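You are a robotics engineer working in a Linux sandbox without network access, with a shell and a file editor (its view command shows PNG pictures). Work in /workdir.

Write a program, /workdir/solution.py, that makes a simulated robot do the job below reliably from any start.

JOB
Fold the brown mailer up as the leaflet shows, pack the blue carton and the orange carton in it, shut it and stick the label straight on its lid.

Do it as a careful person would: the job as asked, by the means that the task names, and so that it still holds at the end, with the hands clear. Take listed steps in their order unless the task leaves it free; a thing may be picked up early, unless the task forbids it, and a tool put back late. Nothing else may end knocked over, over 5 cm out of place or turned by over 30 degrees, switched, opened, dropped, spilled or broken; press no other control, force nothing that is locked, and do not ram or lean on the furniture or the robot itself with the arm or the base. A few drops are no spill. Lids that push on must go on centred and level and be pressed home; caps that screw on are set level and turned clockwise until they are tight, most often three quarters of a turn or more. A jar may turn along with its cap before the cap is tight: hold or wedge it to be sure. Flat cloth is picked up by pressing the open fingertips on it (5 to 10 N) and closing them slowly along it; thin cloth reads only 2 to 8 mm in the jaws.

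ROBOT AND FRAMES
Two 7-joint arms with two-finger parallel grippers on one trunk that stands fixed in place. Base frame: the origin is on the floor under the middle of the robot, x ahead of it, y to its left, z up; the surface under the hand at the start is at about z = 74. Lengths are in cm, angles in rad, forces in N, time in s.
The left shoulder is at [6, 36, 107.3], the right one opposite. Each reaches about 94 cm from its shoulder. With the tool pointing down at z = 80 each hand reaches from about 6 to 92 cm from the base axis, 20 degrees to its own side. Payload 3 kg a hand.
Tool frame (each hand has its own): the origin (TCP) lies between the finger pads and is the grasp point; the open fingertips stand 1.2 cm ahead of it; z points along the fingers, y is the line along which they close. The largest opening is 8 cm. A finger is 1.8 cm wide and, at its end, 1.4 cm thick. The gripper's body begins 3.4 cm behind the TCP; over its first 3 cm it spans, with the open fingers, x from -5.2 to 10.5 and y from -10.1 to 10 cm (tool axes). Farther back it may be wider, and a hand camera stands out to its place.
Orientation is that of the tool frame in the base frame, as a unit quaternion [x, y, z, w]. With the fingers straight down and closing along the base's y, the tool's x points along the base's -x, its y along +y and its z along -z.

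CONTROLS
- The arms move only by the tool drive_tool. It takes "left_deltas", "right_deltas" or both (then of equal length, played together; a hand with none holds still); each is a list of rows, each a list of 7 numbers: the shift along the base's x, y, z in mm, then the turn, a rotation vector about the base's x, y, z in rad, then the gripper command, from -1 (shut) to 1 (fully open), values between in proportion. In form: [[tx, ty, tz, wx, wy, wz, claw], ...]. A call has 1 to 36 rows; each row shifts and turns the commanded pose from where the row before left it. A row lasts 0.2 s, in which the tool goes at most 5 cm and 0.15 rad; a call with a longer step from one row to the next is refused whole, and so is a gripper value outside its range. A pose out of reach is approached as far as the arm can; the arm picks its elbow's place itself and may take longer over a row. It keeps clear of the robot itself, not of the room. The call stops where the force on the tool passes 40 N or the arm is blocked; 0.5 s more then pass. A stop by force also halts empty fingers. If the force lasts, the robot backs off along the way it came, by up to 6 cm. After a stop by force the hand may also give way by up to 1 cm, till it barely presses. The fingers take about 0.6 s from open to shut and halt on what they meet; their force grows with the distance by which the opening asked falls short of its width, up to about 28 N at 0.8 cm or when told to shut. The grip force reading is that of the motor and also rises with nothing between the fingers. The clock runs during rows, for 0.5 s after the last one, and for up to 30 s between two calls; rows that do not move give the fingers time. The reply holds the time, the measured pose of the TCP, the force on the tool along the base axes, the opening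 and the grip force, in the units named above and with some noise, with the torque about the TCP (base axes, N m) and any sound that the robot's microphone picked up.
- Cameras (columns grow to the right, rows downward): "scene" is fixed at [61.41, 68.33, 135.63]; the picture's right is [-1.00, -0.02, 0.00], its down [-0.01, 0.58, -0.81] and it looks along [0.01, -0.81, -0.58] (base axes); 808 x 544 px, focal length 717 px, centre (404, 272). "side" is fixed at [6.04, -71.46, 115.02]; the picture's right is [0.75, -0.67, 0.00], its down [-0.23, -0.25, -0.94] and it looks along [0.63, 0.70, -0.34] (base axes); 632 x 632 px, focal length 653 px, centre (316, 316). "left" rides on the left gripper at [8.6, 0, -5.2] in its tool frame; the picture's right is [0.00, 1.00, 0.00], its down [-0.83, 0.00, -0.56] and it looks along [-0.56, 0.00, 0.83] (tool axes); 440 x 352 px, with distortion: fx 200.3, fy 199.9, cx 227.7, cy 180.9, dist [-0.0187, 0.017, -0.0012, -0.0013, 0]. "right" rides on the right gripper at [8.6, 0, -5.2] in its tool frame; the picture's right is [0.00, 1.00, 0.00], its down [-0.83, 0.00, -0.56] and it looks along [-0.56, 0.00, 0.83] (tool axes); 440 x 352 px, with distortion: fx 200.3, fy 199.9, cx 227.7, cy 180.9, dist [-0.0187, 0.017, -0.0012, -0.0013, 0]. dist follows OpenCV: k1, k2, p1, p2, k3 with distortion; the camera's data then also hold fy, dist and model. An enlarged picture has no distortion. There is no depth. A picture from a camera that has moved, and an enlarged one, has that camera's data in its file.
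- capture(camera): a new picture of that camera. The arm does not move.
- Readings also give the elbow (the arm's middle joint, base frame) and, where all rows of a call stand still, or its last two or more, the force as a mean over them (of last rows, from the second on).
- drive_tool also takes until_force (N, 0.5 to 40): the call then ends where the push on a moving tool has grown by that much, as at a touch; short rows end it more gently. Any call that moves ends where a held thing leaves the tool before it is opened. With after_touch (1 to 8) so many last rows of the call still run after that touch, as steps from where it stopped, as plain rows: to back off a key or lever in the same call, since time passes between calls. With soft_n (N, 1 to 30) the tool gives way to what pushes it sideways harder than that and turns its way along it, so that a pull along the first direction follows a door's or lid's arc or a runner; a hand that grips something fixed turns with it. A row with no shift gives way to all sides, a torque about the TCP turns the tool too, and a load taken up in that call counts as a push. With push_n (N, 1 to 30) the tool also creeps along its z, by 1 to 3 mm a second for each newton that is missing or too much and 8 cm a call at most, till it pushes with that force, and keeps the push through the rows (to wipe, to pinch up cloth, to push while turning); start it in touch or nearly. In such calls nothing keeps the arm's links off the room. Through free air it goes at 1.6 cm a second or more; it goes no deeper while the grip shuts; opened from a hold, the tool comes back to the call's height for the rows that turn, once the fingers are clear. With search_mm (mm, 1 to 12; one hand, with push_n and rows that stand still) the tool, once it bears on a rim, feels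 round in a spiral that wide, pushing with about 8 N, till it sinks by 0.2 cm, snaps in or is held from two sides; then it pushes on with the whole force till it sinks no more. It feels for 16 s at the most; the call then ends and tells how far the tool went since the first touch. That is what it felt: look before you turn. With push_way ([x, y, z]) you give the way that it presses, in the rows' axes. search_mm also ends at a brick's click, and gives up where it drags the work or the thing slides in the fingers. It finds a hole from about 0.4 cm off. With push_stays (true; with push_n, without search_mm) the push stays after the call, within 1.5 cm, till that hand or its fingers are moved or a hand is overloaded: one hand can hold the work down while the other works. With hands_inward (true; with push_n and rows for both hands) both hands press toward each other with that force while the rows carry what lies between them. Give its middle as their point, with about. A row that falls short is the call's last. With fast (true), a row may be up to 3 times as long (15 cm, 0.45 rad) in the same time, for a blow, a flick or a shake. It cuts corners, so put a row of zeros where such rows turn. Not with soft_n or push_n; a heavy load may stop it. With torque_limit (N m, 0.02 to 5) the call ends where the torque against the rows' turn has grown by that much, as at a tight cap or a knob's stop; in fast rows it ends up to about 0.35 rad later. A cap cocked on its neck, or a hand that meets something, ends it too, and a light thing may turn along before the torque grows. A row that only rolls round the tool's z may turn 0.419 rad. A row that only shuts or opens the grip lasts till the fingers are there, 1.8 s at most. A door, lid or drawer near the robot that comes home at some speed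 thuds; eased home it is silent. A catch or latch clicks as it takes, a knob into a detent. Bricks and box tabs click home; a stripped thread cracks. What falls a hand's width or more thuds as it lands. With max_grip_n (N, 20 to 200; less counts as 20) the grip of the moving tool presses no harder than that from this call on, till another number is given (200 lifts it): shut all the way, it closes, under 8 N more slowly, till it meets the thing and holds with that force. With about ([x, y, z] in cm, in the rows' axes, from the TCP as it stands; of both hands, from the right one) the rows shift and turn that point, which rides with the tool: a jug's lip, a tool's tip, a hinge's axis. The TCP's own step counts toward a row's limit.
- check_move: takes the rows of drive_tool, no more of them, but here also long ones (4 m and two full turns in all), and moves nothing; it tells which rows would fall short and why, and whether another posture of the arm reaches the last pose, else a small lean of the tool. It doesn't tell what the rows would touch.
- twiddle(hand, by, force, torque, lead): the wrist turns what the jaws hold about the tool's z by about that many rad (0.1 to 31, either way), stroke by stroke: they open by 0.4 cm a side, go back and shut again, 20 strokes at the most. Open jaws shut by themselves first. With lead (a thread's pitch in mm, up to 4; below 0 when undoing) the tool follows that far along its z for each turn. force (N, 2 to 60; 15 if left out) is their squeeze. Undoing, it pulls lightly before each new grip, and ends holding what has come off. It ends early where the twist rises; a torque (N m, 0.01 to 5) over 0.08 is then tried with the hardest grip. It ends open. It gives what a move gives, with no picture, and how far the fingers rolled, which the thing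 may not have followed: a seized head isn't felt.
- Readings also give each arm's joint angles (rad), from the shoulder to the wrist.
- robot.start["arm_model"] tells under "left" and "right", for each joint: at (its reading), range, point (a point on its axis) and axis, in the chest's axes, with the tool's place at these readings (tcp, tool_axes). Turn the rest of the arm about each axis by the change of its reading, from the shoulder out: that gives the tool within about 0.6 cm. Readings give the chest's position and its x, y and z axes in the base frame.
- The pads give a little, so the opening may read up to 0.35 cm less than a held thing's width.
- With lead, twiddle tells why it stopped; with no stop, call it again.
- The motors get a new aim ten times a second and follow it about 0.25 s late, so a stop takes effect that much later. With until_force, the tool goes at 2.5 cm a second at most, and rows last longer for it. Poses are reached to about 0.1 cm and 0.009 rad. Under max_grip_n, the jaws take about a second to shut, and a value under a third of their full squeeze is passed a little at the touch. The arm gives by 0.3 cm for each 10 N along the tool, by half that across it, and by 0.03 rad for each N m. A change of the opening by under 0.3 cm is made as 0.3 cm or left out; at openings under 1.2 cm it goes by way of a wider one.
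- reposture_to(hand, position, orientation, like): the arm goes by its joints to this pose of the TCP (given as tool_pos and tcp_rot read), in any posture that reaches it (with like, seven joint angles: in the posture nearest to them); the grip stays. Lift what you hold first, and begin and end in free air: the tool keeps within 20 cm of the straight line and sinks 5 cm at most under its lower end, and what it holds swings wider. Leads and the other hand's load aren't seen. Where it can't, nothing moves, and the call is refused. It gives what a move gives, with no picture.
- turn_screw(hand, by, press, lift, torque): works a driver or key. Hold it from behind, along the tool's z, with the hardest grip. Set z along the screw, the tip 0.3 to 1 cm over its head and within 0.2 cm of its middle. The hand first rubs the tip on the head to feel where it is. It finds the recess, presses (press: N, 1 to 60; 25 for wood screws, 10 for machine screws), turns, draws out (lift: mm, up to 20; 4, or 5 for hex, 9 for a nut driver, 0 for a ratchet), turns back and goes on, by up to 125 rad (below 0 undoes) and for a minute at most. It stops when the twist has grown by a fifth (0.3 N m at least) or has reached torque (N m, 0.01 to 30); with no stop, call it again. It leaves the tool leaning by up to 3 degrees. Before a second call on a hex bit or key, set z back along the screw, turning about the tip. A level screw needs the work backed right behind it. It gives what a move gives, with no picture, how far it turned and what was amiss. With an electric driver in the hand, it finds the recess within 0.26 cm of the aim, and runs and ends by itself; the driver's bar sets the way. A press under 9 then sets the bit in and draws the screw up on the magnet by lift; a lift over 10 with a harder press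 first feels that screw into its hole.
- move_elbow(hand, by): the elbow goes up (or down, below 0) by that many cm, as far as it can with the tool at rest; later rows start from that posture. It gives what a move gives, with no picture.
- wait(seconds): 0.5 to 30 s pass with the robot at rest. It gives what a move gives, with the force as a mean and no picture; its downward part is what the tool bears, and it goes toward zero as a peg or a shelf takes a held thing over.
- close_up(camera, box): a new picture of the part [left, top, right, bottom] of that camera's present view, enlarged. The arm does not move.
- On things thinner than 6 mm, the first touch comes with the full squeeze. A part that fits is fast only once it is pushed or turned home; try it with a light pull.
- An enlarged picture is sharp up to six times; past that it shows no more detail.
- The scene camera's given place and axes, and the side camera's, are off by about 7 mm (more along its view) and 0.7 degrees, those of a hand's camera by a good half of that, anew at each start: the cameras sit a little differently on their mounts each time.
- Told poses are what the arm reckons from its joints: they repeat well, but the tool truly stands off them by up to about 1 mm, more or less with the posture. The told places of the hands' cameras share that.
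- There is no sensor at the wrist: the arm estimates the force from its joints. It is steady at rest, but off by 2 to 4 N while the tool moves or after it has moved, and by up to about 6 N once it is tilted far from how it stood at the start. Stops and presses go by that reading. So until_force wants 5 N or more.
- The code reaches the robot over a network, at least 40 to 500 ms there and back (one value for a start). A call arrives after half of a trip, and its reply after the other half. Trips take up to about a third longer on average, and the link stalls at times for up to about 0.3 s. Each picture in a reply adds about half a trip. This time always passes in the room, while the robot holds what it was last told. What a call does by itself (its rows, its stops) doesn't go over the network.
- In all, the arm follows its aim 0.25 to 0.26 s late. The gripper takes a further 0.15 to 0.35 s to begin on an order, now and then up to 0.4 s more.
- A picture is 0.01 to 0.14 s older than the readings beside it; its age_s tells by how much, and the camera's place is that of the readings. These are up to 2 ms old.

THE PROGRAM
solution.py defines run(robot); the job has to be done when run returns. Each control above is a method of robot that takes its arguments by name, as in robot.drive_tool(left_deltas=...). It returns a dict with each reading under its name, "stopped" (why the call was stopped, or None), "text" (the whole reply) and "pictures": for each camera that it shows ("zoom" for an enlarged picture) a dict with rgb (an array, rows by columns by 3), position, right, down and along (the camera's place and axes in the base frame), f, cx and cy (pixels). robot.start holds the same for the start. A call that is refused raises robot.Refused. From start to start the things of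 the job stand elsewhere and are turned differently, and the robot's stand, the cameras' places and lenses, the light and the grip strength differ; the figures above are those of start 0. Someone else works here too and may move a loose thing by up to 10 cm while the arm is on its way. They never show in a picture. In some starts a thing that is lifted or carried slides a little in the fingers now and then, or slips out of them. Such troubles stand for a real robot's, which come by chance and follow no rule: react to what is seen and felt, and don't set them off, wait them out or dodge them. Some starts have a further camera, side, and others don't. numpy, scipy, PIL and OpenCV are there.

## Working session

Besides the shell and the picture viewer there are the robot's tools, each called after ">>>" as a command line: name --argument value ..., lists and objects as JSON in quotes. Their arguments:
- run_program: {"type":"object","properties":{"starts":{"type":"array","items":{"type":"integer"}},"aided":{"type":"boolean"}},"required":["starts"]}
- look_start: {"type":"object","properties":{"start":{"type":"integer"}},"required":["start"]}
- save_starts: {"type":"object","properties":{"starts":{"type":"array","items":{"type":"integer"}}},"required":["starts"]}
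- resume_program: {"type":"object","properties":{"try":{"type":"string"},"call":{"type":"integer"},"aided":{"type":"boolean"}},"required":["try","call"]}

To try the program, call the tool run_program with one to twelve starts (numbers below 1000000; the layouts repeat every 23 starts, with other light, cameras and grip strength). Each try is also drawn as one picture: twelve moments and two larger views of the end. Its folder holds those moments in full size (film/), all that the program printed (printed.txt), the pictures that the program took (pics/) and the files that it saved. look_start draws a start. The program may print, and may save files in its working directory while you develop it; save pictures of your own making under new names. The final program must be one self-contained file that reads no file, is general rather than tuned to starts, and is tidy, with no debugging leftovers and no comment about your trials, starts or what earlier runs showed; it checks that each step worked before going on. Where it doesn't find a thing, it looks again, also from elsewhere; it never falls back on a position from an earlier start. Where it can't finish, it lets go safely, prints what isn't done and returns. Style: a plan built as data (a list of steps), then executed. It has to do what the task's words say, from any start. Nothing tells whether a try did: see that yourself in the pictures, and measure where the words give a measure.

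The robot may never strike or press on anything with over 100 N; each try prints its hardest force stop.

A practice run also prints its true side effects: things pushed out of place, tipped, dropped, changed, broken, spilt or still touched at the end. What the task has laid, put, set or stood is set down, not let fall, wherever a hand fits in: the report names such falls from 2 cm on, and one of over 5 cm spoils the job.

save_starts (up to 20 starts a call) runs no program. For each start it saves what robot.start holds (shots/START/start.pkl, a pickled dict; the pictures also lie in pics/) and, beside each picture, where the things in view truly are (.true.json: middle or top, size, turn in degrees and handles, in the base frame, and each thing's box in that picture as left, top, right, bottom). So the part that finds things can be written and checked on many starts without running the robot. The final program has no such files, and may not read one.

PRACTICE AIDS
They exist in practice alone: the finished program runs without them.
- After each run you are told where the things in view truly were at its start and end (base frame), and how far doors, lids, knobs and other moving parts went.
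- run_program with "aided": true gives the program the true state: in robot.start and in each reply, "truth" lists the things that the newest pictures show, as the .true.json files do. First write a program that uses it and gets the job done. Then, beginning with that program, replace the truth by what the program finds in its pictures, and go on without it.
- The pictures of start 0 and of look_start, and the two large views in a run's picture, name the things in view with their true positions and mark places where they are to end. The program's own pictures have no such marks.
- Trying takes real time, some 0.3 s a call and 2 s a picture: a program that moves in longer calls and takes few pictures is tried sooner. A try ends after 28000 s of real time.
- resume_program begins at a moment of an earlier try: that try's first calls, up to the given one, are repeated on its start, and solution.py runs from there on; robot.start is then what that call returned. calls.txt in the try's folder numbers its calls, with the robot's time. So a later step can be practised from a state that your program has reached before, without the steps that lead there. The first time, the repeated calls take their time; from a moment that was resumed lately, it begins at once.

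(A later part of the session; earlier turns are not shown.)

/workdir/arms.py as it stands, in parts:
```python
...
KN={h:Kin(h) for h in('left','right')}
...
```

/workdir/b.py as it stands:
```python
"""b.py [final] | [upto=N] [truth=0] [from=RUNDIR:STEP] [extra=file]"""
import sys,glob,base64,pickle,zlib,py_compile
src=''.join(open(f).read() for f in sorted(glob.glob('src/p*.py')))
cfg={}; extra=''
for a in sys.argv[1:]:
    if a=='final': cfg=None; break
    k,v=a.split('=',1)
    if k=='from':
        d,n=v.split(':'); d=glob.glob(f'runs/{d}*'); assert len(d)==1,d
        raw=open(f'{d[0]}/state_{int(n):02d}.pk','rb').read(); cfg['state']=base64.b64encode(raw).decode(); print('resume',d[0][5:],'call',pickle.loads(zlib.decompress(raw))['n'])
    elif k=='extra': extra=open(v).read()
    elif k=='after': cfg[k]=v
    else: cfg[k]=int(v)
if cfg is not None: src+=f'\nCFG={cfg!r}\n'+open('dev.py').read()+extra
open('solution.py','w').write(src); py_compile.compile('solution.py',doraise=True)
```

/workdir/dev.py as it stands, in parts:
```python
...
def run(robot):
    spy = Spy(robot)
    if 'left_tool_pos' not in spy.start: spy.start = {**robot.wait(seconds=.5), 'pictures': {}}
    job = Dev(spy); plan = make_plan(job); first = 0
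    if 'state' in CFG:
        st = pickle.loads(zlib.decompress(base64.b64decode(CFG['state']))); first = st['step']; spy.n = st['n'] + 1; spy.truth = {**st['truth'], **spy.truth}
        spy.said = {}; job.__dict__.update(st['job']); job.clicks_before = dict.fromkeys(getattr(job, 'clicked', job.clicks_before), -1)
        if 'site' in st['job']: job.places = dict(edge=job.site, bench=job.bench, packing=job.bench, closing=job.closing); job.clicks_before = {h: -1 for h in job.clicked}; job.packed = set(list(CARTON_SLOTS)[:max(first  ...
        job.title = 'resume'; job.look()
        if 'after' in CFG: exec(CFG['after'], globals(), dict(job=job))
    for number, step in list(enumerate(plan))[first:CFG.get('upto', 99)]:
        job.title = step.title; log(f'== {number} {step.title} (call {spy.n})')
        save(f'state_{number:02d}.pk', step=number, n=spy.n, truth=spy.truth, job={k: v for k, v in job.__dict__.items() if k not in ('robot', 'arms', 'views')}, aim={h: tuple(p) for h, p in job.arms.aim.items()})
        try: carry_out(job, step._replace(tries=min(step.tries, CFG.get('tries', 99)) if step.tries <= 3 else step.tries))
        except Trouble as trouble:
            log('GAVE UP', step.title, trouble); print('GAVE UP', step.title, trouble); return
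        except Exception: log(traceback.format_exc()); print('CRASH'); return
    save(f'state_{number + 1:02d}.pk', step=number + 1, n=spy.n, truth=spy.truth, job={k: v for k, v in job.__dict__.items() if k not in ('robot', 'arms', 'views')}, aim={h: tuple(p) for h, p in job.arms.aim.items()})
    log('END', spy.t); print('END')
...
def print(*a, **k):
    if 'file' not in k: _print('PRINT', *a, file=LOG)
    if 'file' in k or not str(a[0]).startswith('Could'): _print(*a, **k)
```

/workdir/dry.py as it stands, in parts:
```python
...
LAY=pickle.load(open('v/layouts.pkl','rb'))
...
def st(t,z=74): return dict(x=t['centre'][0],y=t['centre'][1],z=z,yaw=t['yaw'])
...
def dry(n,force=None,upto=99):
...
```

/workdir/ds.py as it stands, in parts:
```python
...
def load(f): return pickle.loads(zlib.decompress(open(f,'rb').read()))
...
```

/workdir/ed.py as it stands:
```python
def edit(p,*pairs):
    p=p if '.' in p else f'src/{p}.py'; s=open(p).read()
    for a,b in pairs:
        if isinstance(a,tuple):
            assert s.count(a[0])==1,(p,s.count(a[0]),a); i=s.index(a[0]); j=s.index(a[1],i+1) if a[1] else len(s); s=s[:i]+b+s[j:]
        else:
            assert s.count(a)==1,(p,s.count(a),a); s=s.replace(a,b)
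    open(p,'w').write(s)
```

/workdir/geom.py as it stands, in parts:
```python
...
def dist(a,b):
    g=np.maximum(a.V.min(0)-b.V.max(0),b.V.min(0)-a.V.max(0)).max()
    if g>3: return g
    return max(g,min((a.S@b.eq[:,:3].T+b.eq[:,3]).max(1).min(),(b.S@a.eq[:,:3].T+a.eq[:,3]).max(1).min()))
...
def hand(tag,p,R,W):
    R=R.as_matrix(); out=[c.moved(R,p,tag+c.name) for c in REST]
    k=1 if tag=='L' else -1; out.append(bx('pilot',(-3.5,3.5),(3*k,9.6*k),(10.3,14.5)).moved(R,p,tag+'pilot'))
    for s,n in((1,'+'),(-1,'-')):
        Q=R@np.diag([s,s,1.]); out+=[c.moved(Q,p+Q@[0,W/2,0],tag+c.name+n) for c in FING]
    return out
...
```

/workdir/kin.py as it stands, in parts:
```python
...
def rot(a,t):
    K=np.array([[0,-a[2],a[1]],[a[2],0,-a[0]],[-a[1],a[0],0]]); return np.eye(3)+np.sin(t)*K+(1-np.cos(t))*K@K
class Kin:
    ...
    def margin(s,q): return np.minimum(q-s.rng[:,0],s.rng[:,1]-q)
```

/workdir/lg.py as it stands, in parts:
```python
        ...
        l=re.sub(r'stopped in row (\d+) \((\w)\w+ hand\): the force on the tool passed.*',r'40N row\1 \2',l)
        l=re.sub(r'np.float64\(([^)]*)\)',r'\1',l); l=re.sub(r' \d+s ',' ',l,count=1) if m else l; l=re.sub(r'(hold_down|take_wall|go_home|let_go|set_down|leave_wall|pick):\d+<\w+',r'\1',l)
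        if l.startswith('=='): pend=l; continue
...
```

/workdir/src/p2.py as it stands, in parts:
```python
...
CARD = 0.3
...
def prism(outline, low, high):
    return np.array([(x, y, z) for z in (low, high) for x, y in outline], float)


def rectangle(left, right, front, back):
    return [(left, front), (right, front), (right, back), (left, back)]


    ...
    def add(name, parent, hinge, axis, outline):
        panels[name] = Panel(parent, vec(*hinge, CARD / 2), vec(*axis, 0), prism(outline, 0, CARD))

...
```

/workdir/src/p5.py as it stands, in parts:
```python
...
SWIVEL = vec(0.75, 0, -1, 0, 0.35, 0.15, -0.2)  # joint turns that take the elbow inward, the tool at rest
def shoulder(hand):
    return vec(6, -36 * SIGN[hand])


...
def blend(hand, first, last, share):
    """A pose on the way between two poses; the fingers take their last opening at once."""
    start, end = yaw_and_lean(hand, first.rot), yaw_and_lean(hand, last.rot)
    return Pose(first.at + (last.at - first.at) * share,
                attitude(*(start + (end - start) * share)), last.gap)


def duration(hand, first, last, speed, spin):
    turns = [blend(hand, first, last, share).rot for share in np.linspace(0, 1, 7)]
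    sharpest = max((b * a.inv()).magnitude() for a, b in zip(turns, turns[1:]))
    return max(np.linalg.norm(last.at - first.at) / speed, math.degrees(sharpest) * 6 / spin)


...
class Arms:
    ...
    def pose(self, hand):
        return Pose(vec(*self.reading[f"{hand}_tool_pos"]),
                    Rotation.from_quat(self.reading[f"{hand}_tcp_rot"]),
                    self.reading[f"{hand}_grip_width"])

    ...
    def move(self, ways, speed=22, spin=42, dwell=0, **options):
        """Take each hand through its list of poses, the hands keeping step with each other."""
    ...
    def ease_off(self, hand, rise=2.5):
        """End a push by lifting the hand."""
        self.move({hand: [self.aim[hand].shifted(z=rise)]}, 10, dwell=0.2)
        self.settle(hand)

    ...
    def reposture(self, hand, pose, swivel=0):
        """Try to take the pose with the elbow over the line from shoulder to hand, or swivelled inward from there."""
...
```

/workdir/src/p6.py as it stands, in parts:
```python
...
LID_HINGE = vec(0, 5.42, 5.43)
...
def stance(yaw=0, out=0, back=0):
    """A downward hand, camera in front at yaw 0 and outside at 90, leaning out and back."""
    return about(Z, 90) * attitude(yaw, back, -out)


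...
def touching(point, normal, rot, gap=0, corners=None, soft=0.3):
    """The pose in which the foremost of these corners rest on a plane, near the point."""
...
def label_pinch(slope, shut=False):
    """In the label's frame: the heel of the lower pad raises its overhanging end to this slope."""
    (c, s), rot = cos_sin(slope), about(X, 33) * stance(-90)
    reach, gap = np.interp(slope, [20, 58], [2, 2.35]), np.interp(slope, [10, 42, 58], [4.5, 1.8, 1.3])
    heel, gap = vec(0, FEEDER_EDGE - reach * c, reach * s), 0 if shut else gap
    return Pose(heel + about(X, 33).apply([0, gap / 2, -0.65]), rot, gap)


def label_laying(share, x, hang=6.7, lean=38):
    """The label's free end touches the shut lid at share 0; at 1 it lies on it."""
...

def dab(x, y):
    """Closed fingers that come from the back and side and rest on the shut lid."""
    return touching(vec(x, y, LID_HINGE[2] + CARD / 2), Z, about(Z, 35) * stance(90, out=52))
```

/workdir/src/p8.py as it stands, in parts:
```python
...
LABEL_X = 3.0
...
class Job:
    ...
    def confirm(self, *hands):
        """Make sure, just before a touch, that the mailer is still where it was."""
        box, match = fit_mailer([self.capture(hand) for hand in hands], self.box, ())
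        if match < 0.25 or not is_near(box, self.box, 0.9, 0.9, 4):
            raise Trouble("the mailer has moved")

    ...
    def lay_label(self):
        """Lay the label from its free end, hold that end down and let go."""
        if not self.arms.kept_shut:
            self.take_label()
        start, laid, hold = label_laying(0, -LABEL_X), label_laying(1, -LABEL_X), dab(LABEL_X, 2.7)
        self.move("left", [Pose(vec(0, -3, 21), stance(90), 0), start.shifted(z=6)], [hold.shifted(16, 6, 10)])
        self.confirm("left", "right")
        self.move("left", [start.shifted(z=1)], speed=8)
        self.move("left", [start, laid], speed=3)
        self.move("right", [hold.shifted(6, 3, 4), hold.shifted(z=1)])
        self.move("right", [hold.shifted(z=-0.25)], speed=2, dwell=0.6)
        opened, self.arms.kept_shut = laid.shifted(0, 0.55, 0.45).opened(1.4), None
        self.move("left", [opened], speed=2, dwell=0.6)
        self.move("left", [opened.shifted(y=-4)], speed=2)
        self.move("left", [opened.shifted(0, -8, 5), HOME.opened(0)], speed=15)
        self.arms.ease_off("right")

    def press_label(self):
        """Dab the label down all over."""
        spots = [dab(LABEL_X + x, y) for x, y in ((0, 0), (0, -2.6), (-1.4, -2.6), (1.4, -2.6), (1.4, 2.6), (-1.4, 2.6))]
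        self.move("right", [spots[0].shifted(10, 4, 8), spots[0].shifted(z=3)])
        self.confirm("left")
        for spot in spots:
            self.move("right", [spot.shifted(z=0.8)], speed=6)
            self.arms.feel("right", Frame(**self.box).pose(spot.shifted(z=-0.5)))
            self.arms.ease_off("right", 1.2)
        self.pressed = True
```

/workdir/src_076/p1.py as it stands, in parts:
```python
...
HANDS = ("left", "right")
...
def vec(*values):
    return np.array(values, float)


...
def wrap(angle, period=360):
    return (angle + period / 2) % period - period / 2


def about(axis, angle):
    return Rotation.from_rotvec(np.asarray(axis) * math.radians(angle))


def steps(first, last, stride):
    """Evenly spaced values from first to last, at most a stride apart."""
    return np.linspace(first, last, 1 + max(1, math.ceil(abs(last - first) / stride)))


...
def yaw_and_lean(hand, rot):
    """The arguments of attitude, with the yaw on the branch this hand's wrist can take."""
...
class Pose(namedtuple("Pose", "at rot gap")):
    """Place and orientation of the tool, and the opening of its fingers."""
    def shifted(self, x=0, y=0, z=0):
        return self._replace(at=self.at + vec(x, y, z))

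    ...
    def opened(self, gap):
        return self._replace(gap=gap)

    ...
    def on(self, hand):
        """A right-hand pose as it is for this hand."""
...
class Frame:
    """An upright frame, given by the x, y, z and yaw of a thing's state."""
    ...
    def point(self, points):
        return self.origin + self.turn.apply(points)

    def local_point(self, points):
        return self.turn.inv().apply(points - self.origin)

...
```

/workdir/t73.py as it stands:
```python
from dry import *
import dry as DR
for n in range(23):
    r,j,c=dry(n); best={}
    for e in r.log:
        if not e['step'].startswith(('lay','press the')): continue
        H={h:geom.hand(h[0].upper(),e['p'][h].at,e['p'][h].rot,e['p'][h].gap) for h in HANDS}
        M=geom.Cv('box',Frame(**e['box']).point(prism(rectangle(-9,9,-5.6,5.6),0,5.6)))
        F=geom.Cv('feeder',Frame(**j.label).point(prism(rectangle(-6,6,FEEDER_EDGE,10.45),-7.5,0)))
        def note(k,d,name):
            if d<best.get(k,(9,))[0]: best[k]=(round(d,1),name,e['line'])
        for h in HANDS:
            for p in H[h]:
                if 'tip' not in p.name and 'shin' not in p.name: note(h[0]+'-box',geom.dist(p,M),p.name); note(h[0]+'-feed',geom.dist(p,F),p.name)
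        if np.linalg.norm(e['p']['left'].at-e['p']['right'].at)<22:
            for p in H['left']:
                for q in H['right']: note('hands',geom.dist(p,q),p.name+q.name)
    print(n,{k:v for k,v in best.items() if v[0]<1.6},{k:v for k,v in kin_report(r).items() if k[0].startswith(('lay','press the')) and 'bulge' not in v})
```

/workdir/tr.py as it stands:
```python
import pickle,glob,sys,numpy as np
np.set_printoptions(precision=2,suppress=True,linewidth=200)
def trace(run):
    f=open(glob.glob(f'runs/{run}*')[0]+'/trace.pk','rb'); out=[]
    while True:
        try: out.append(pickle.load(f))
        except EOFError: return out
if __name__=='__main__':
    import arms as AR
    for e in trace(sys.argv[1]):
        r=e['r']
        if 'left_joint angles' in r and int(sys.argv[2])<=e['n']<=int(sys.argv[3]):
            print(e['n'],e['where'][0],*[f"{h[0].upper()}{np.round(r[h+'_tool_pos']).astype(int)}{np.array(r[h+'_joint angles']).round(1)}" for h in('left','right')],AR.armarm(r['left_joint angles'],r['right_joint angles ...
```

```bash
cd /workdir && cat > t74.py <<'E'
from dry import *
for n in (2,9,20):
    r,j,c=dry(n); L=[e for e in r.log if e['step'].startswith('lay') and e['line'] in(568,584,586)]
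    print(n,j.label,AR.KN['left'].lo if hasattr(AR.KN['left'],'lo') else '')
    for e in L[:40:2]: print('  ',e['line'],Frame(**j.label).local_point(e['p']['left'].at).round(1),e['q']['left'].round(2),round(e['err']['left'],2))
E
python3 t74.py | cut -c1-150 | awk 'NR%1==0' | head -70; python3 tr.py 090_start285 14 27 | cut -c1-75;  python3 tr.py 088_start296 338 345 | cut -c1-95
```

```text
2 {'x': 63.8, 'y': 31.1, 'z': 81.5, 'yaw': -115.0} 
   568 [ 8.   2.5 12.9] [ 0.61  0.26 -0.44  2.14  0.58  0.74 -1.92] 0.0
   568 [ 1.3 -1.2 13.6] [ 0.58  0.17 -0.5   2.26  0.42  0.59 -2.14] 0.0
   568 [-2. -3. 14.] [ 0.56  0.13 -0.53  2.32  0.34  0.5  -2.24] 0.0
   584 [-1.3 -4.  12.1] [ 0.52  0.13 -0.46  2.41  0.58  0.33 -2.46] 0.0
   584 [-0.  -6.1  8.3] [ 0.34  0.18 -0.19  2.41  1.63  0.18 -3.42] 0.0
   584 [-0.  -6.1  0.3] [ 0.57  0.43 -0.45  2.32  2.02  0.34 -3.65] 3.06
   584 [-0.  -5.1  0.3] [ 0.74  0.49 -0.61  2.3   2.    0.4  -3.65] 0.41
   584 [-0.  -3.1  0.3] [ 0.74  0.53 -0.6   2.25  1.97  0.4  -3.6 ] 0.0
   584 [ 0.  -1.1  0.3] [ 0.73  0.56 -0.58  2.2   1.93  0.39 -3.54] 0.0
   584 [-0.  -1.1  0.5] [ 0.73  0.56 -0.58  2.2   1.92  0.39 -3.54] 0.0
   584 [-0.  -1.1  0.8] [ 0.73  0.55 -0.59  2.2   1.91  0.39 -3.53] 0.0
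   584 [-0.  -1.2  1.1] [ 0.73  0.54 -0.59  2.21  1.9   0.38 -3.52] 0.0
   584 [ 0.  -1.4  1.2] [ 0.73  0.53 -0.59  2.22  1.91  0.38 -3.53] 0.0
   584 [ 0.  -1.6  1.3] [ 0.74  0.52 -0.59  2.22  1.91  0.38 -3.53] 0.0
   584 [-0.  -1.9  1.4] [ 0.74  0.52 -0.59  2.23  1.91  0.38 -3.54] 0.0
   584 [ 0.  -1.8  1.6] [ 0.74  0.51 -0.59  2.23  1.9   0.38 -3.53] 0.0
   584 [ 0.  -1.7  1.8] [ 0.74  0.51 -0.59  2.23  1.89  0.38 -3.52] 0.0
   584 [-0.  -2.   1.6] [ 0.74  0.51 -0.59  2.24  1.9   0.38 -3.53] 0.0
   584 [-0.  -2.2  1.4] [ 0.74  0.51 -0.6   2.24  1.91  0.38 -3.55] 0.0
   586 [-0.  -2.4  2.4] [ 0.74  0.48 -0.6   2.26  1.88  0.37 -3.52] 0.0
9 {'x': 69.1, 'y': 9.8, 'z': 81.5, 'yaw': -121.0} 
   568 [-1.5 -6.9 12.8] [ 0.72  0.35 -0.44  2.02  0.63  0.77 -1.81] 0.0
   568 [-1.7 -5.  13.4] [ 0.76  0.37 -0.45  2.    0.51  0.68 -1.92] 0.0
   568 [-2. -3. 14.] [ 0.79  0.4  -0.46  1.96  0.38  0.61 -2.02] 0.0
   568 [-2. -3. 14.] [ 0.79  0.4  -0.46  1.96  0.38  0.61 -2.02] 0.0
   584 [-0.7 -5.  10.2] [ 0.67  0.37 -0.24  2.17  0.7   0.19 -2.31] 0.0
   584 [ 0.  -6.1  4.3] [ 0.14  0.54  0.4   2.11  1.26 -0.15 -2.98] 0.0
   584 [ 0.  -6.1  0.3] [-0.19  0.79  0.79  2.03  1.25 -0.4  -3.19] 0.0
   584 [-0.  -4.1  0.3] [-0.03  0.76  0.63  1.91  1.47 -0.3  -3.34] 0.0
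   584 [ 0.  -2.1  0.3] [-0.1   0.9   0.76  1.72  1.67 -0.42 -3.65] 0.64
   584 [ 0.  -1.1  0.3] [-0.19  1.03  0.92  1.66  1.6  -0.55 -3.65] 2.43
   584 [ 0.  -1.1  0.6] [-0.21  1.05  0.96  1.66  1.58 -0.58 -3.65] 2.75
   584 [ 0.  -1.1  1. ] [-0.22  1.04  0.97  1.65  1.59 -0.58 -3.65] 3.3
   584 [ 0.  -1.3  1.1] [-0.22  1.04  0.97  1.67  1.58 -0.58 -3.65] 2.84
   584 [ 0.  -1.5  1.2] [-0.23  1.03  0.97  1.69  1.58 -0.58 -3.65] 2.39
   584 [ 0.  -1.7  1.3] [-0.23  1.02  0.97  1.7   1.57 -0.58 -3.65] 2.04
   584 [ 0.  -1.8  1.5] [-0.24  1.01  0.98  1.71  1.57 -0.58 -3.65] 2.0
   584 [-0.  -1.8  1.7] [-0.24  1.02  0.98  1.7   1.58 -0.58 -3.65] 2.47
   584 [ 0.  -1.7  1.8] [-0.24  1.02  0.98  1.69  1.59 -0.58 -3.65] 2.73
   584 [ 0.  -2.2  1.4] [-0.24  1.    0.97  1.73  1.56 -0.56 -3.65] 1.1
   586 [-0.  -2.3  1.9] [-0.25  0.99  0.97  1.73  1.57 -0.57 -3.65] 1.48
20 {'x': 60.0, 'y': 31.5, 'z': 81.5, 'yaw': -106.0} 
   568 [ 7.9  4.  12.9] [ 0.63  0.23 -0.45  2.18  0.56  0.72 -1.86] 0.0
   568 [ 1.3 -0.7 13.6] [ 0.63  0.07 -0.53  2.39  0.32  0.52 -1.94] 0.0
   568 [-2. -3. 14.] [ 0.61  0.   -0.58  2.48  0.14  0.43 -1.94] 0.0
   584 [-1.3 -4.  12.1] [ 0.64  0.01 -0.56  2.58  0.37  0.22 -2.12] 0.0
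   584 [ 0.  -6.1  8.3] [ 0.54  0.13 -0.33  2.47  1.97  0.08 -3.57] 0.0
   584 [ 0.  -6.1  0.3] [ 1.01  0.48 -0.82  2.44  2.24  0.39 -3.65] 0.84
   584 [-0.  -5.1  0.3] [ 1.04  0.52 -0.84  2.42  2.21  0.4  -3.62] 0.0
   584 [ 0.  -3.1  0.3] [ 1.01  0.55 -0.81  2.36  2.17  0.39 -3.56] 0.0
   584 [ 0.  -1.1  0.3] [ 0.98  0.58 -0.78  2.31  2.13  0.39 -3.5 ] 0.0
   584 [-0.  -1.1  0.5] [ 0.98  0.58 -0.79  2.31  2.12  0.38 -3.5 ] 0.0
   584 [ 0.  -1.1  0.8] [ 0.99  0.56 -0.79  2.31  2.11  0.38 -3.49] 0.0
   584 [ 0.  -1.2  1.1] [ 0.99  0.56 -0.79  2.32  2.1   0.37 -3.49] 0.0
   584 [-0.  -1.4  1.2] [ 0.99  0.55 -0.79  2.32  2.11  0.37 -3.49] 0.0
   584 [-0.  -1.6  1.3] [ 1.    0.54 -0.8   2.33  2.11  0.37 -3.5 ] 0.0
   584 [-0.  -1.9  1.4] [ 1.    0.53 -0.8   2.34  2.11  0.37 -3.5 ] 0.0
   584 [-0.  -1.8  1.6] [ 1.    0.53 -0.8   2.34  2.1   0.36 -3.5 ] 0.0
   584 [-0.  -1.7  1.8] [ 1.    0.52 -0.8   2.34  2.09  0.36 -3.49] 0.0
   584 [ 0.  -2.   1.6] [ 1.    0.52 -0.8   2.34  2.1   0.36 -3.5 ] 0.0
   584 [ 0.  -2.2  1.4] [ 1.    0.52 -0.81  2.35  2.12  0.37 -3.52] 0.0
   586 [ 0.  -2.4  2.4] [ 1.01  0.49 -0.81  2.36  2.08  0.34 -3.5 ] 0.0
14 see_label:1653 L[68 13 95][ 0.3  0.4  0.   1.9  0.1  0.6 -1.9] R[ 63 -41
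338 take_label:1669 L[57 32 82][ 1.1  0.6 -0.9  2.4  2.1  0.5 -3.4] R[ 63 -29  94][-0.3  0.3  0
339 take_label:1669 L[58 32 84][ 1.2  0.6 -1.   2.4  2.1  0.4 -3.4] R[ 63 -29  94][-0.3  0.3  0
340 take_label:1669 L[57 32 84][ 1.2  0.6 -1.   2.4  2.1  0.4 -3.4] R[ 63 -29  94][-0.3  0.3  0
341 take_label:1671 L[54 33 92][ 1.3  0.1 -1.1  2.5  1.7  0.1 -3.3] R[ 63 -29  94][-0.3  0.3  0
342 see_label:1653 L[58 34 95][ 1.6  0.2 -1.5  2.5  0.6  0.5 -2.2] R[ 63 -29  94][-0.3  0.3  0.
344 stick_label:1682 L[56 -8 92][ 1.9  1.  -1.1  2.   0.9  0.3 -1.2] R[ 66 -24  91][-0.4  0.8  Traceback (most recent call last):
  File "/workdir/tr.py", line 13, in <module>
    print(e['n'],e['where'][0],*[f"{h[0].upper()}{np.round(r[h+'_tool_pos']).astype(int)}{np.array(r[h+'_joint angles']).round(1)}" for h in('left','right')],AR.armarm(r['left_joint angles'],r['right_joint angles'])[0])
                 ~~~~~~~~~~^^^
IndexError: list index out of range
```

```bash
cd /workdir && cat > t75.py <<'E'
from ds import *
from tr import trace
S=pickle.load(open('shots/0/start.pkl','rb')); print([j['range'] for j in S['arm_model']['left']['joints']] if 'joints' in S['arm_model']['left'] else S['arm_model']['left'])
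rows={}
for d in sorted(glob.glob('runs/08[25789]_*')+glob.glob('runs/090_*')):
    T=trace(d[5:]); n=int(d.split('start')[1])%23
    i0=[i for i,e in enumerate(T) if e['where'] and e['where'][0].startswith('see_label')]
    if not i0: continue
    Q=[e['r'] for e in T[i0[0]:i0[0]+22] if 'left_joint angles' in e['r'] and 'left_deltas' in e['kw'] and e['r']['left_tool_pos'][2]<85][:5]
    if not Q: continue
    q=np.array([r['left_joint angles'] for r in Q]); r=Q[-1]; rot=Rotation.from_quat(r['left_tcp_rot']); z=rot.apply(Z); p=vec(*r['left_tool_pos'])
    rel=wrap(math.degrees(math.atan2(z[1],z[0])-math.atan2(p[1]-36,p[0]-6)))
    rows[n,d[5:8]]=f"{n:2d} {d[5:8]} reach {math.hypot(p[0]-6,p[1]-36):.0f} rel {rel:+.0f} q {q[0].round(1)} q7min {q[:,6].min():.2f} q6min {q[:,5].min():.2f}"
seen=set()
for k in sorted(rows,key=lambda k:(k[0],-int(k[1]))):
    if k[0] not in seen or k[0]==9: print(rows[k]); seen.add(k[0])
E
python3 t75.py | cut -c1-400; cat arms.py | head -40 | cut -c1-220
```

```text
{'at': [0.34505, 0.17226, 0.09076, 1.89787, -0.0178, 1.07268, 0.44296], 'range': [[-2.86234, 2.86234], [-1.72788, 1.72788], [-2.86234, 2.86234], [0.10472, 3.03687], [-2.86234, 2.86234], [-0.57596, 3.12414], [-3.64774, 2.07694]], 'point': [[6.0, 36.0, 0.0], [6.0, 36.0, 0.0], [11.1, 34.17, 31.13], [18.46, 30.73, 29.72], [52.56, 14.71, 18.61], [52.56, 14.71, 18.61], [60.51, 10.95, 7.91]], 'axis': [[0
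 0 088 reach 65 rel +42 q [ 1.   0.7 -0.9  2.3 -0.9 -0.2  0. ] q7min -0.10 q6min -0.23
 1 085 reach 61 rel +37 q [ 0.8  0.6 -0.8  2.4 -0.5 -0.2 -0.4] q7min -0.49 q6min -0.23
 2 085 reach 65 rel +42 q [ 0.9  0.5 -0.8  2.4  2.   0.5 -3.6] q7min -3.63 q6min 0.11
 3 085 reach 57 rel +32 q [-0.   0.7  0.   1.9  1.2  0.4 -3.3] q7min -3.31 q6min -0.28
 4 087 reach 65 rel +42 q [ 0.9  0.7 -0.6  2.  -0.6  0.2 -0. ] q7min -0.15 q6min 0.15
 5 088 reach 65 rel +41 q [ 0.9  0.5 -0.6  2.6 -0.3 -0.5 -1. ] q7min -1.01 q6min -0.49
 6 085 reach 65 rel +42 q [ 0.9  0.6 -0.7  2.1 -0.7  0.1  0.1] q7min -0.06 q6min 0.12
 7 085 reach 66 rel +42 q [ 0.8  0.8 -0.5  1.9 -0.4  0.2 -0.3] q7min -0.43 q6min 0.15
 8 087 reach 60 rel +39 q [-0.2  0.6  0.3  2.1  1.7  0.  -3.6] q7min -3.62 q6min -0.08
 9 090 reach 66 rel -9 q [ 0.1  0.6  0.4  2.2  0.3 -0.3 -2.1] q7min -2.13 q6min -0.28
 9 089 reach 66 rel -9 q [ 0.   0.6  0.4  2.3  0.3 -0.3 -2.1] q7min -2.14 q6min -0.27
 9 085 reach 68 rel +45 q [-0.   0.6  0.5  2.2  0.7 -0.3 -2.6] q7min -2.57 q6min -0.28
10 085 reach 58 rel +30 q [ 0.7  0.9 -0.6  1.7  0.2  0.2 -0.8] q7min -0.87 q6min -0.31
11 085 reach 65 rel +42 q [ 0.1  0.5  0.   2.3  0.1 -0.3 -1.7] q7min -1.66 q6min -0.31
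12 088 reach 65 rel +42 q [ 0.9  0.7 -0.6  2.2 -0.3 -0.1 -0.6] q7min -0.70 q6min -0.14
13 090 reach 66 rel +13 q [ 0.7  0.6 -0.4  2.3 -0.3 -0.2 -0.9] q7min -0.93 q6min -0.25
14 088 reach 65 rel +42 q [ 0.8  0.5 -0.6  2.2 -1.1  0.2  0.3] q7min 0.17 q6min 0.16
15 090 reach 44 rel +27 q [-1.   0.3  1.   2.7 -2.1  0.6  0.8] q7min 0.67 q6min 0.49
16 090 reach 45 rel +36 q [-0.3  0.2  0.7  2.6 -1.9  0.5  0.9] q7min 0.78 q6min 0.46
17 090 reach 69 rel +6 q [ 0.3  0.6 -0.2  2.2 -0.1 -0.2 -1.3] q7min -1.31 q6min -0.23
18 088 reach 59 rel +28 q [-0.3  0.9  0.2  1.6  0.7  0.3 -2.8] q7min -2.79 q6min -0.32
19 088 reach 68 rel +44 q [ 0.9  0.3 -0.2  2.5 -1.3  0.5  0.8] q7min 0.04 q6min 0.15
20 088 reach 65 rel +41 q [ 1.1  0.5 -0.9  2.5  2.2  0.4 -3.6] q7min -3.64 q6min 0.12
21 087 reach 65 rel +42 q [ 0.9  0.7 -0.7  2.2 -0.6 -0.2 -0.3] q7min -0.40 q6min -0.15
22 088 reach 57 rel +32 q [ 0.   0.6  0.2  2.1  0.6 -0.2 -2.2] q7min -2.16 q6min -0.29
import numpy as np
from kin import Kin
KN={h:Kin(h) for h in('left','right')}
def caps(h,q):
    """capsules: name, a, b, radius"""
    tp,R,P,X=KN[h].fk(np.array(q,float)); S,E,W,J=P[1],P[3],P[5],P[6]; z=R[:,2]; k=1 if h=='right' else -1; f=X[4]*np.sign(X[4]@(W-E))
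    return [('upper',S,E,6.5),('fore',W-38.4*f,W,5.5),('bulge',W+7.5*k*X[5],W-15*f+6.5*k*X[5],5.5),('wrist',W,J,5.),('flange',J-12*z,tp-11*z,4.6)],(S,E,W,J,X)
def segd(a,b,c,d,n=25):
    t=np.linspace(0,1,n)[:,None]; U=a+(b-a)*t; V=c+(d-c)*t; return np.linalg.norm(U[:,None]-V[None],axis=2).min()
def armarm(ql,qr): return sorted((round(float(segd(a[1],a[2],b[1],b[2])-a[3]-b[3]),1),a[0],b[0]) for a in caps('left',ql)[0] for b in caps('right',qr)[0])[:3]
def solve(h,p,R,q0=None):
    k=1 if h=='right' else -1; az=np.arctan2(p[1]+36*k,p[0]-6)
    if q0 is None:
        up=-R.apply([0,0,1]); from scipy.spatial.transform import Rotation as Ro
        ax=np.cross(up,[0,0,1]); n=np.linalg.norm(ax); x=-(Ro.from_rotvec(ax/max(n,1e-9)*np.arctan2(n,up[2]))*R).apply([1,0,0]); yaw=(np.arctan2(x[1],x[0])-k*1.3+np.pi)%(2*np.pi)+k*1.3-np.pi
        q0=[k*az,.2,0,1.95,0,1.,k*(az-yaw)]
    return KN[h].ik(p,R,q0)
def report(B,L=None,R=None,prev=None):
    Q={}; out=''
    for h,q in(('left',L),('right',R)):
        if q is None: continue
        Q[h],e=solve(h,B.P(q[0]),B.R*q[1],prev and prev.get(h)); m=KN[h].margin(Q[h]); low=min((min(c[1][2],c[2][2])-c[3]-74,c[0]) for c in caps(h,Q[h])[0])
        out+=f"{h[0]}{Q[h].round(1)} e={e:.1f} m={m.min():.2f}@{m.argmin()+1} low={low[0]:.0f} "
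    if len(Q)==2: out+=str(armarm(Q['left'],Q['right'])[0])
    return out,Q
if __name__=='__main__':
    np.set_printoptions(precision=2,suppress=True,linewidth=200)
    ql=[0.447,0.349,0.145,2.203,-0.087,0.597,0.653]; qr=[0.101,1.485,1.126,0.813,-0.86,1.484,-2.358]
    for h,q in(('left',ql),('right',qr)):
        tp,R,P,X=KN[h].fk(np.array(q)); print(tp,'\n',np.c_[P,X])
    print(armarm(ql,qr))
    print(caps('right',[0.311,0.986,-0.096,1.295,0.122,0.845,0.611])[0][1])
```

```bash
cd /workdir && cat > t76.py <<'E'
from dry import *
K=AR.KN['left']
for n in range(23):
    lab=st(LAY[n]['label'],81.5); F=Frame(**lab); above=F.pose(Pose(vec(-2, -3, 14), about(X, 14) * stance(-90), 8))
    before,pinched=label_pinch(-12),label_pinch(58,True)
    way=[above]+[F.pose(p) for p in [before.shifted(y=-5,z=8),before.shifted(y=-5),before,*map(label_pinch,steps(10,58,8)),pinched,pinched.shifted(y=-1.4,z=5.5),pinched.shifted(y=-3.4,z=8.5)]]+[above]
    out=above.at[:2]-shoulder('left'); b=math.atan2(out[1],out[0]); roll=b-math.radians(yaw_and_lean('left',above.rot)[0]); txt=''
    for sw in (.5,0,-.5,-1):
        q,e=K.ik(above.at,above.rot,vec(-b,.3,0,2.1,.5,.8,-roll)+sw*SWIVEL); worst=(9,); big=0
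        for a,c in zip(way,way[1:]):
            for s in steps(0,1,.2/max(duration('left',a,c,22,42),.2))[1:]:
                p=blend('left',a,c,s); q1,e=K.ik(p.at,p.rot,q,n=12); big=max(big,np.abs(q1-q).max()); q=q1; m=K.margin(q); worst=min(worst,(round(m.min(),2),m.argmin()+1))
        txt+=f' | {worst[0]:.2f}@{worst[1]} d{big:.1f}'
    print(f"{n:2d} reach {np.linalg.norm(out):.0f} rel {wrap(lab['yaw']+90-math.degrees(b)):+3.0f}",txt)
E
python3 t76.py
```

```text
 0 reach 61 rel +23  | 0.36@6 d0.2 | 0.36@6 d0.4 | 0.66@6 d0.5 | 0.78@4 d0.4
 1 reach 61 rel +21  | 0.34@6 d0.2 | 0.33@6 d0.4 | 0.62@6 d0.5 | 0.78@4 d0.4
 2 reach 56 rel -23  | 0.00@7 d0.6 | 0.00@7 d0.7 | 0.00@2 d0.7 | 0.21@6 d0.3
 3 reach 72 rel -36  | 0.32@7 d0.3 | 0.57@7 d0.2 | 0.65@6 d0.2 | 0.66@6 d0.2
 4 reach 67 rel +43  | 0.73@6 d0.2 | 0.81@6 d0.2 | 0.98@6 d0.2 | 1.00@2 d0.2
 5 reach 55 rel  +5  | 0.11@6 d0.2 | 0.05@6 d0.6 | 0.00@6 d1.3 | 0.49@5 d1.1
 6 reach 63 rel +41  | 0.64@6 d0.2 | 0.75@6 d0.3 | 0.92@4 d0.3 | 0.94@4 d0.3
 7 reach 72 rel +37  | 0.74@6 d0.2 | 0.77@6 d0.2 | 0.90@2 d0.2 | 0.89@2 d0.2
 8 reach 64 rel -20  | 0.08@7 d0.5 | 0.33@6 d0.4 | 0.34@6 d0.2 | 0.34@6 d0.2
 9 reach 66 rel -11  | 0.23@6 d0.4 | 0.31@6 d0.3 | 0.31@6 d0.2 | 0.30@6 d0.2
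10 reach 76 rel +33  | 0.69@2 d0.2 | 0.77@2 d0.2 | 0.80@2 d0.2 | 0.78@2 d0.2
11 reach 64 rel  -1  | 0.23@6 d0.4 | 0.26@6 d0.2 | 0.25@6 d0.4 | 0.16@6 d0.5
12 reach 66 rel +23  | 0.45@6 d0.2 | 0.46@6 d0.3 | 0.61@6 d0.4 | 0.81@6 d0.4
13 reach 64 rel +12  | 0.32@6 d0.2 | 0.32@6 d0.3 | 0.23@6 d0.5 | 0.63@6 d0.5
14 reach 60 rel +41  | 0.59@6 d0.2 | 0.75@6 d0.3 | 0.80@4 d0.3 | 0.82@4 d0.3
15 reach 42 rel +25  | 0.23@4 d0.5 | 0.19@4 d0.7 | 0.08@6 d0.4 | 0.08@6 d0.5
16 reach 42 rel +36  | 0.26@4 d0.4 | 0.24@4 d0.5 | 0.19@4 d0.4 | 0.14@4 d0.4
17 reach 67 rel  +4  | 0.34@6 d0.2 | 0.35@6 d0.2 | 0.34@6 d0.3 | 0.31@6 d0.4
18 reach 80 rel -30  | 0.69@7 d0.2 | 0.72@2 d0.2 | 0.67@2 d0.2 | 0.61@2 d0.2
19 reach 48 rel +57  | 0.50@4 d0.2 | 0.50@4 d0.3 | 0.50@4 d0.3 | 0.48@4 d0.5
20 reach 52 rel -14  | 0.00@7 d0.9 | 0.00@7 d1.0 | 0.00@7 d1.2 | 0.00@6 d0.3
21 reach 63 rel +24  | 0.42@6 d0.2 | 0.43@6 d0.3 | 0.66@6 d0.4 | 0.84@6 d0.4
22 reach 68 rel  -0  | 0.36@6 d0.2 | 0.36@6 d0.2 | 0.36@6 d0.2 | 0.36@6 d0.3
```

```bash
cd /workdir && cat > t77.py <<'E'
from dry import *
M=geom.Cv('box',prism(rectangle(-9.1,9.1,-5.6,5.6),0,5.7))
laid=label_laying(1,-LABEL_X); op=laid.shifted(0,.55,.45).opened(1.4)
Ls=[geom.hand('L',p.at,p.rot,p.gap) for p in (laid.on('left'),op.on('left'))]
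res=[]
for y,yaw,out,roll in product((2.4,2.8),(25,35,45,55),(46,52,58),(90,60,120)):
    p=touching(vec(3,y,LID_HINGE[2]+CARD/2-.3),Z,about(Z,yaw)*stance(90,out=out)*about(Z,roll-90)); R=geom.hand('R',p.at,p.rot,0)
    h=min((round(geom.dist(a,b),1),a.name+b.name) for L in Ls for a in L for b in R); b=min((round(geom.dist(a,M),1),a.name) for a in R if 'tip' not in a.name and 'shin' not in a.name and 'root' not in a.name)
    res.append((min(h[0],b[0]),y,yaw,out,roll,h,b))
for r in sorted(res)[::-1][:10]+[r for r in res if r[1:5]==(2.8,35,52,90)]: print(str(r).replace('np.float64',''))
E
python3 t77.py
```

```text
((1.2), 2.8, 55, 52, 90, ((1.2), 'Ltip+Rtip+'), ((1.9), 'Rbody'))
((1.1), 2.8, 55, 58, 90, ((1.1), 'Ltip+Rtip+'), ((1.4), 'Rbody'))
((1.1), 2.8, 45, 58, 90, ((1.1), 'Ltip+Rtip+'), ((1.4), 'Rbody'))
((1.0), 2.8, 45, 52, 90, ((1.0), 'Ltip+Rtip+'), ((1.9), 'Rbody'))
((1.0), 2.8, 35, 58, 90, ((1.0), 'Ltip+Rtip+'), ((1.4), 'Rbody'))
((1.0), 2.4, 55, 58, 90, ((1.0), 'Ltip+Rtip+'), ((1.4), 'Rbody'))
((1.0), 2.4, 55, 52, 90, ((1.0), 'Ltip+Rtip+'), ((1.9), 'Rbody'))
((0.9), 2.8, 35, 52, 90, ((0.9), 'LbodyRblk'), ((1.9), 'Rbody'))
((0.9), 2.4, 45, 58, 90, ((0.9), 'Ltip+Rtip+'), ((1.4), 'Rbody'))
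((0.8), 2.8, 55, 46, 90, ((0.8), 'LbodyRblk'), ((2.4), 'Rbody'))
((0.9), 2.8, 35, 52, 90, ((0.9), 'LbodyRblk'), ((1.9), 'Rbody'))
```

```bash
cd /workdir && sed -n '596,602p;612,616p' src/p8.py; cat > t78.py <<'E'
from dry import *
r,j,c=dry(0)
for e in r.log:
    if e['step'].startswith(('lay','press the')) and e['line'] in (600,615):
        F=Frame(**e['box']); H={h:geom.hand(h[0].upper(),e['p'][h].at,e['p'][h].rot,e['p'][h].gap) for h in HANDS}
        M=geom.Cv('box',F.point(prism(rectangle(-9,9,-5.6,5.6),0,5.6)))
        print(e['line'],F.local_point(e['p']['right'].at).round(1),F.local_point(e['p']['left'].at).round(1),round(min(geom.dist(p,q) for p in H['left'] for q in H['right']),1),[round(geom.dist(p,M),1) for p in H['right'] if 'cam' in p.name])
E
python3 t78.py | head -30
```

```text
        self.move("left", [Pose(vec(0, -3, 21), stance(90), 0), start.shifted(z=6)], [hold.shifted(16, 6, 10)])
        self.confirm("left", "right")
        self.move("left", [start.shifted(z=1)], speed=8)
        self.move("left", [start, laid], speed=3)
        self.move("right", [hold.shifted(6, 3, 4), hold.shifted(z=1)])
        self.move("right", [hold.shifted(z=-0.25)], speed=2, dwell=0.6)
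        opened, self.arms.kept_shut = laid.shifted(0, 0.55, 0.45).opened(1.4), None
        self.confirm("left")
        for spot in spots:
            self.move("right", [spot.shifted(z=0.8)], speed=6)
            self.arms.feel("right", Frame(**self.box).pose(spot.shifted(z=-0.5)))
            self.arms.ease_off("right", 1.2)
600 [16.   7.9 15. ] [ 3.  -2.2  7.5] 4.5 [np.float64(14.0)]
600 [12.6  6.9 13. ] [ 3.  -2.2  7.5] 3.5 [np.float64(10.7)]
600 [ 9.3  5.9 11. ] [ 3.  -2.2  7.5] 3.0 [np.float64(7.4)]
600 [6.3 4.4 9.5] [ 3.  -2.2  7.5] 1.5 [np.float64(4.4)]
600 [3.3 2.9 8. ] [ 3.  -2.2  7.5] 0.1 [np.float64(2.4)]
615 [3.3 0.2 7.5] [-24.   6.  20.] 19.6 [np.float64(1.4)]
615 [3.3 0.2 7.2] [-24.   6.  20.] 19.6 [np.float64(1.4)]
615 [ 3.3 -2.4  7.5] [-24.   6.  20.] 19.6 [np.float64(1.4)]
615 [ 3.3 -2.4  7.2] [-24.   6.  20.] 19.6 [np.float64(1.4)]
615 [ 1.9 -2.4  7.5] [-24.   6.  20.] 18.2 [np.float64(-0.0)]
615 [ 1.9 -2.4  7.2] [-24.   6.  20.] 18.2 [np.float64(-0.0)]
615 [ 4.7 -2.4  7.5] [-24.   6.  20.] 21.0 [np.float64(2.8)]
615 [ 4.7 -2.4  7.2] [-24.   6.  20.] 21.0 [np.float64(2.8)]
615 [4.7 2.8 7.5] [-24.   6.  20.] 21.0 [np.float64(3.3)]
615 [4.7 2.8 7.2] [-24.   6.  20.] 21.0 [np.float64(3.3)]
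615 [1.9 2.8 7.5] [-24.   6.  20.] 18.2 [np.float64(1.6)]
615 [1.9 2.8 7.2] [-24.   6.  20.] 18.2 [np.float64(1.6)]
```

```bash
cd /workdir && python3 - <<'E'
from ed import edit
edit('p6',(('def dab(x, y):',None),'''def dab(x, y, rot=stance(90)):
    """Closed fingers that rest on the shut lid."""
    return touching(vec(x, y, LID_HINGE[2] + CARD / 2), Z, rot)
'''))
edit('p8',('''        start, laid, hold = label_laying(0, -LABEL_X), label_laying(1, -LABEL_X), dab(LABEL_X, 2.7)
''','''        start, laid = label_laying(0, -LABEL_X), label_laying(1, -LABEL_X)
        hold = dab(LABEL_X, 2.7, about(Z, 46) * stance(90, out=54))
'''),('''[hold.shifted(6, 3, 4), hold.shifted(z=1)])
        self.move("right", [hold.shifted(z=-0.25)], speed=2, dwell=0.6)''','''[hold.shifted(6, 4, 4), hold.shifted(1, 1, 1)])
        self.move("right", [hold.shifted(z=0.4), hold.shifted(z=-0.25)], speed=2, dwell=0.6)'''),
('''        self.arms.ease_off("right")

    def press_label''','''        self.move("right", [hold.shifted(z=1.5), hold.shifted(6, 4, 6)], speed=10)

    def press_label'''),
('''((0, 0), (0, -2.6), (-1.4, -2.6), (1.4, -2.6), (1.4, 2.6), (-1.4, 2.6))]
        self.move("right", [spots[0].shifted(10, 4, 8), spots[0].shifted(z=3)])
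        self.confirm("left")
''','''((0, 0), (-1.3, -2.2), (1.3, -2.2), (1.3, 2.2), (-1.3, 2.2))]
        self.move("right", [spots[0].shifted(z=9)])
        self.confirm("right")
'''),('self.move("right", [spot.shifted(z=0.8)], speed=6)','self.move("right", [spot.shifted(z=0.8)], speed=10)'))
E
sed -i 's/for n in range(23):/for n in map(int,sys.argv[1:]):/' t73.py; python3 t73.py 0 1 5 9 15 18 19 | sed 's/np.float64//g' | cut -c1-250; python3 b.py from=088_start296:20 scene=0
```

```text
0 {'hands': ((0.8), 'LbodyRblk', 602)} {}
1 {'hands': ((0.8), 'LbodyRblk', 602)} {}
5 {'hands': ((0.8), 'LbodyRblk', 602)} {}
9 {'hands': ((0.8), 'LbodyRblk', 602)} {('lay the label on the l', 584, 'l', 'reach'): ((3.3), 'q6'), ('lay the label on the l', 586, 'l', 'reach'): ((7.6), 'q6'), ('lay the label on the l', 568, 'l', 'reach'): ((101.3), 'q6'), ('lay the label on the
15 {'hands': ((0.8), 'LbodyRblk', 602)} {}
18 {'hands': ((0.8), 'LbodyRblk', 602)} {}
19 {'hands': ((0.8), 'LbodyRblk', 602)} {}
resume 088_start296 call 334
```

```bash
cd /workdir && head -22 src/p1.py && python3 - <<'E'
from ed import edit
edit('p1',('from itertools import product','from itertools import cycle, product'))
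edit('p8',('''        frame, before, pinched = Frame(**self.label), label_pinch(-12)''','''        self.arms.reposture("left", self.arms.aim["left"], next(self.swivels))
        frame, before, pinched = Frame(**self.label), label_pinch(-12)'''),
('        self.places, self.clicks_before = {}, {}\n','        self.places, self.clicks_before, self.swivels = {}, {}, cycle((0, -1))\n'))
E
sed -i "s/if k not in ('robot', 'arms', 'views')}/if k not in ('robot', 'arms', 'views', 'swivels')}/g" dev.py; python3 t73.py 9 2 20 5 8| sed 's/np.float64//g' | cut -c1-250; python3 b.py from=088_start296:20 scene=0
```

```text
"""Fold a mailer box, pack two cartons in it, shut it and stick a label on its lid.

Lengths are in cm, angles in degrees. Most hand poses are written in the frame of
the thing that is worked on. The mailer's frame has its origin on the table under
the middle of the floor panel, x to the right along the long side, y toward the
lid and z up. Poses are written for the right hand and mirrored for the left one.
"""
import math
import re
from collections import namedtuple
from contextlib import suppress
from functools import partial
from itertools import product

import cv2
import numpy as np
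from scipy import ndimage
from scipy.spatial.transform import Rotation

HANDS = ("left", "right")
SIGN = {"left": -1, "right": 1}
OTHER = {"left": "right", "right": "left"}
9 {'hands': ((0.8), 'LbodyRblk', 603)} {}
2 {'hands': ((0.8), 'LbodyRblk', 603)} {('lay the label on the l', 585, 'l', 'reach'): ((4.5), 'q7')}
20 {'hands': ((0.8), 'LbodyRblk', 603)} {('lay the label on the l', 585, 'l', 'reach'): ((3.9), 'q7')}
5 {'hands': ((0.8), 'LbodyRblk', 603)} {}
8 {'hands': ((0.8), 'LbodyRblk', 603)} {}
resume 088_start296 call 334
```

>>> resume_program --try "088_start296" --call 334 --aided true

```text
start 296: the program ran to its end; ended at 838 s after 48 calls; force stops 0; side effects: none; picture: runs/091_start296/film.png
truly, at the start (base frame, cm): brown mailer middle [65.1, 11.4, 74.1], turned -172.0 degrees; blue carton middle [64.4, -39.7, 75.1], turned 129.0 degrees; brown mailer inside top [65.1, 11.0, 74.3], turned -172.0 degrees; orange carton middle [69.6, -29.4, 75.1], turned 2.0 degrees; label middle [60.0, 31.5, 81.5], turned -106.0 degrees; brown mailer right front ear middle [53.2, 17.7, 74.1], turned to -0.0 degrees (shut 90.0, open 0.0); brown mailer front wall middle [63.9, 19.4, 74.1], turned to 0.0 degrees (shut 90.0, open 0.0); label feeder middle [64.3, 30.3, 77.7], turned -106.0 degrees; brown mailer right outer wall middle [53.7, 9.8, 74.1], turned to -0.0 degrees (shut 90.0, open 0.0); brown mailer right wall top middle [50.7, 9.4, 74.1], turned to 0.0 degrees (shut 90.0, open 0.0); brown mailer right inner wall middle [47.8, 9.0, 74.1], turned to 0.0 degrees (shut 90.0, open 0.0); brown mailer right back ear middle [55.4, 2.1, 74.1], turned to 0.0 degrees (shut 90.0, open 0.0); brown mailer back wall middle [66.2, 3.4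, 74.1], turned to -0.0 degrees (shut 90.0, open 0.0); brown mailer left front ear middle [74.7, 20.8, 74.1], turned to -0.0 degrees (shut 90.0, open 0.0); brown mailer left outer wall middle [76.4, 13.1, 74.1], turned to -0.0 degrees (shut 90.0, open 0.0); brown mailer left wall top middle [79.4, 13.5, 74.1], turned to 0.0 degrees (shut 90.0, open 0.0)
truly, at the end (base frame, cm): brown mailer middle [57.1, -4.9, 74.1], turned -91.0 degrees; blue carton middle [57.5, -1.1, 75.4], turned 89.0 degrees; brown mailer inside top [57.5, -4.9, 74.3], turned -91.0 degrees; orange carton middle [57.6, -7.6, 75.4], turned -90.0 degrees; label middle [57.4, -8.0, 79.4], turned -91.0 degrees; label feeder middle [64.3, 30.3, 77.7], turned -106.0 degrees; brown mailer left wall top middle [57.2, 3.7, 79.5], turned to 90.0 degrees (shut 90.0, open 0.0); brown mailer right wall top middle [57.0, -13.4, 79.5], turned to 90.0 degrees (shut 90.0, open 0.0); brown mailer left back ear middle [60.2, 3.6, 76.6], turned to 89.5 degrees (shut 90.0, open 0.0); brown mailer right back ear middle [60.0, -13.4, 76.6], turned to 89.5 degrees (shut 90.0, open 0.0); brown mailer left outer wall middle [57.2, 4.0, 76.8], turned to 89.5 degrees (shut 90.0, open 0.0); brown mailer right outer wall middle [57.0, -13.7, 76.8], turned to 89.5 degrees (shut 90.0, open 0.0); brown mailer left lid wing middle [57.2, 2.9, 77.3], turned to 88.8 degrees (shut 90.0, open 0.0); brown mailer left inner wall middle [57.2, 3.3, 76.9], turned to 89.2 degrees (shut 90.0, open 0.0); brown mailer right lid wing middle [57.0, -12.6, 77.3], turned to 88.8 degrees (shut 90.0, open 0.0); brown mailer right inner wall middle [57.0, -13.0, 76.9], turned to 89.3 degrees (shut 90.0, open 0.0)
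truly, parts that move: brown mailer right front ear turns from 90 (shut) to 0 (open) degrees: -0 at the start, -62.1 to 143.2 on the way, 89.5 at the end; brown mailer front wall turns from 90 (shut) to 0 (open) degrees: 0 at the start, 0 to 156.3 on the way, 89.3 at the end; brown mailer right outer wall turns from 90 (shut) to 0 (open) degrees: -0 at the start, -1.4 to 90.5 on the way, 89.5 at the end; brown mailer right wall top turns from 90 (shut) to 0 (open) degrees: 0 at the start, -0.5 to 98.6 on the way, 90 at the end; brown mailer right inner wall turns from 90 (shut) to 0 (open) degrees: 0 at the start, -0.1 to 99.4 on the way, 89.3 at the end; brown mailer right back ear turns from 90 (shut) to 0 (open) degrees: 0 at the start, -45.9 to 152.6 on the way, 89.5 at the end; brown mailer back wall turns from 90 (shut) to 0 (open) degrees: -0 at the start, -0.2 to 152.8 on the way, 91 at the end; brown mailer left front ear turns from 90 (shut) to 0 (open) degrees: -0 at the start, -62.1 to 144.7 on the way, 89.5 at the end
END
```

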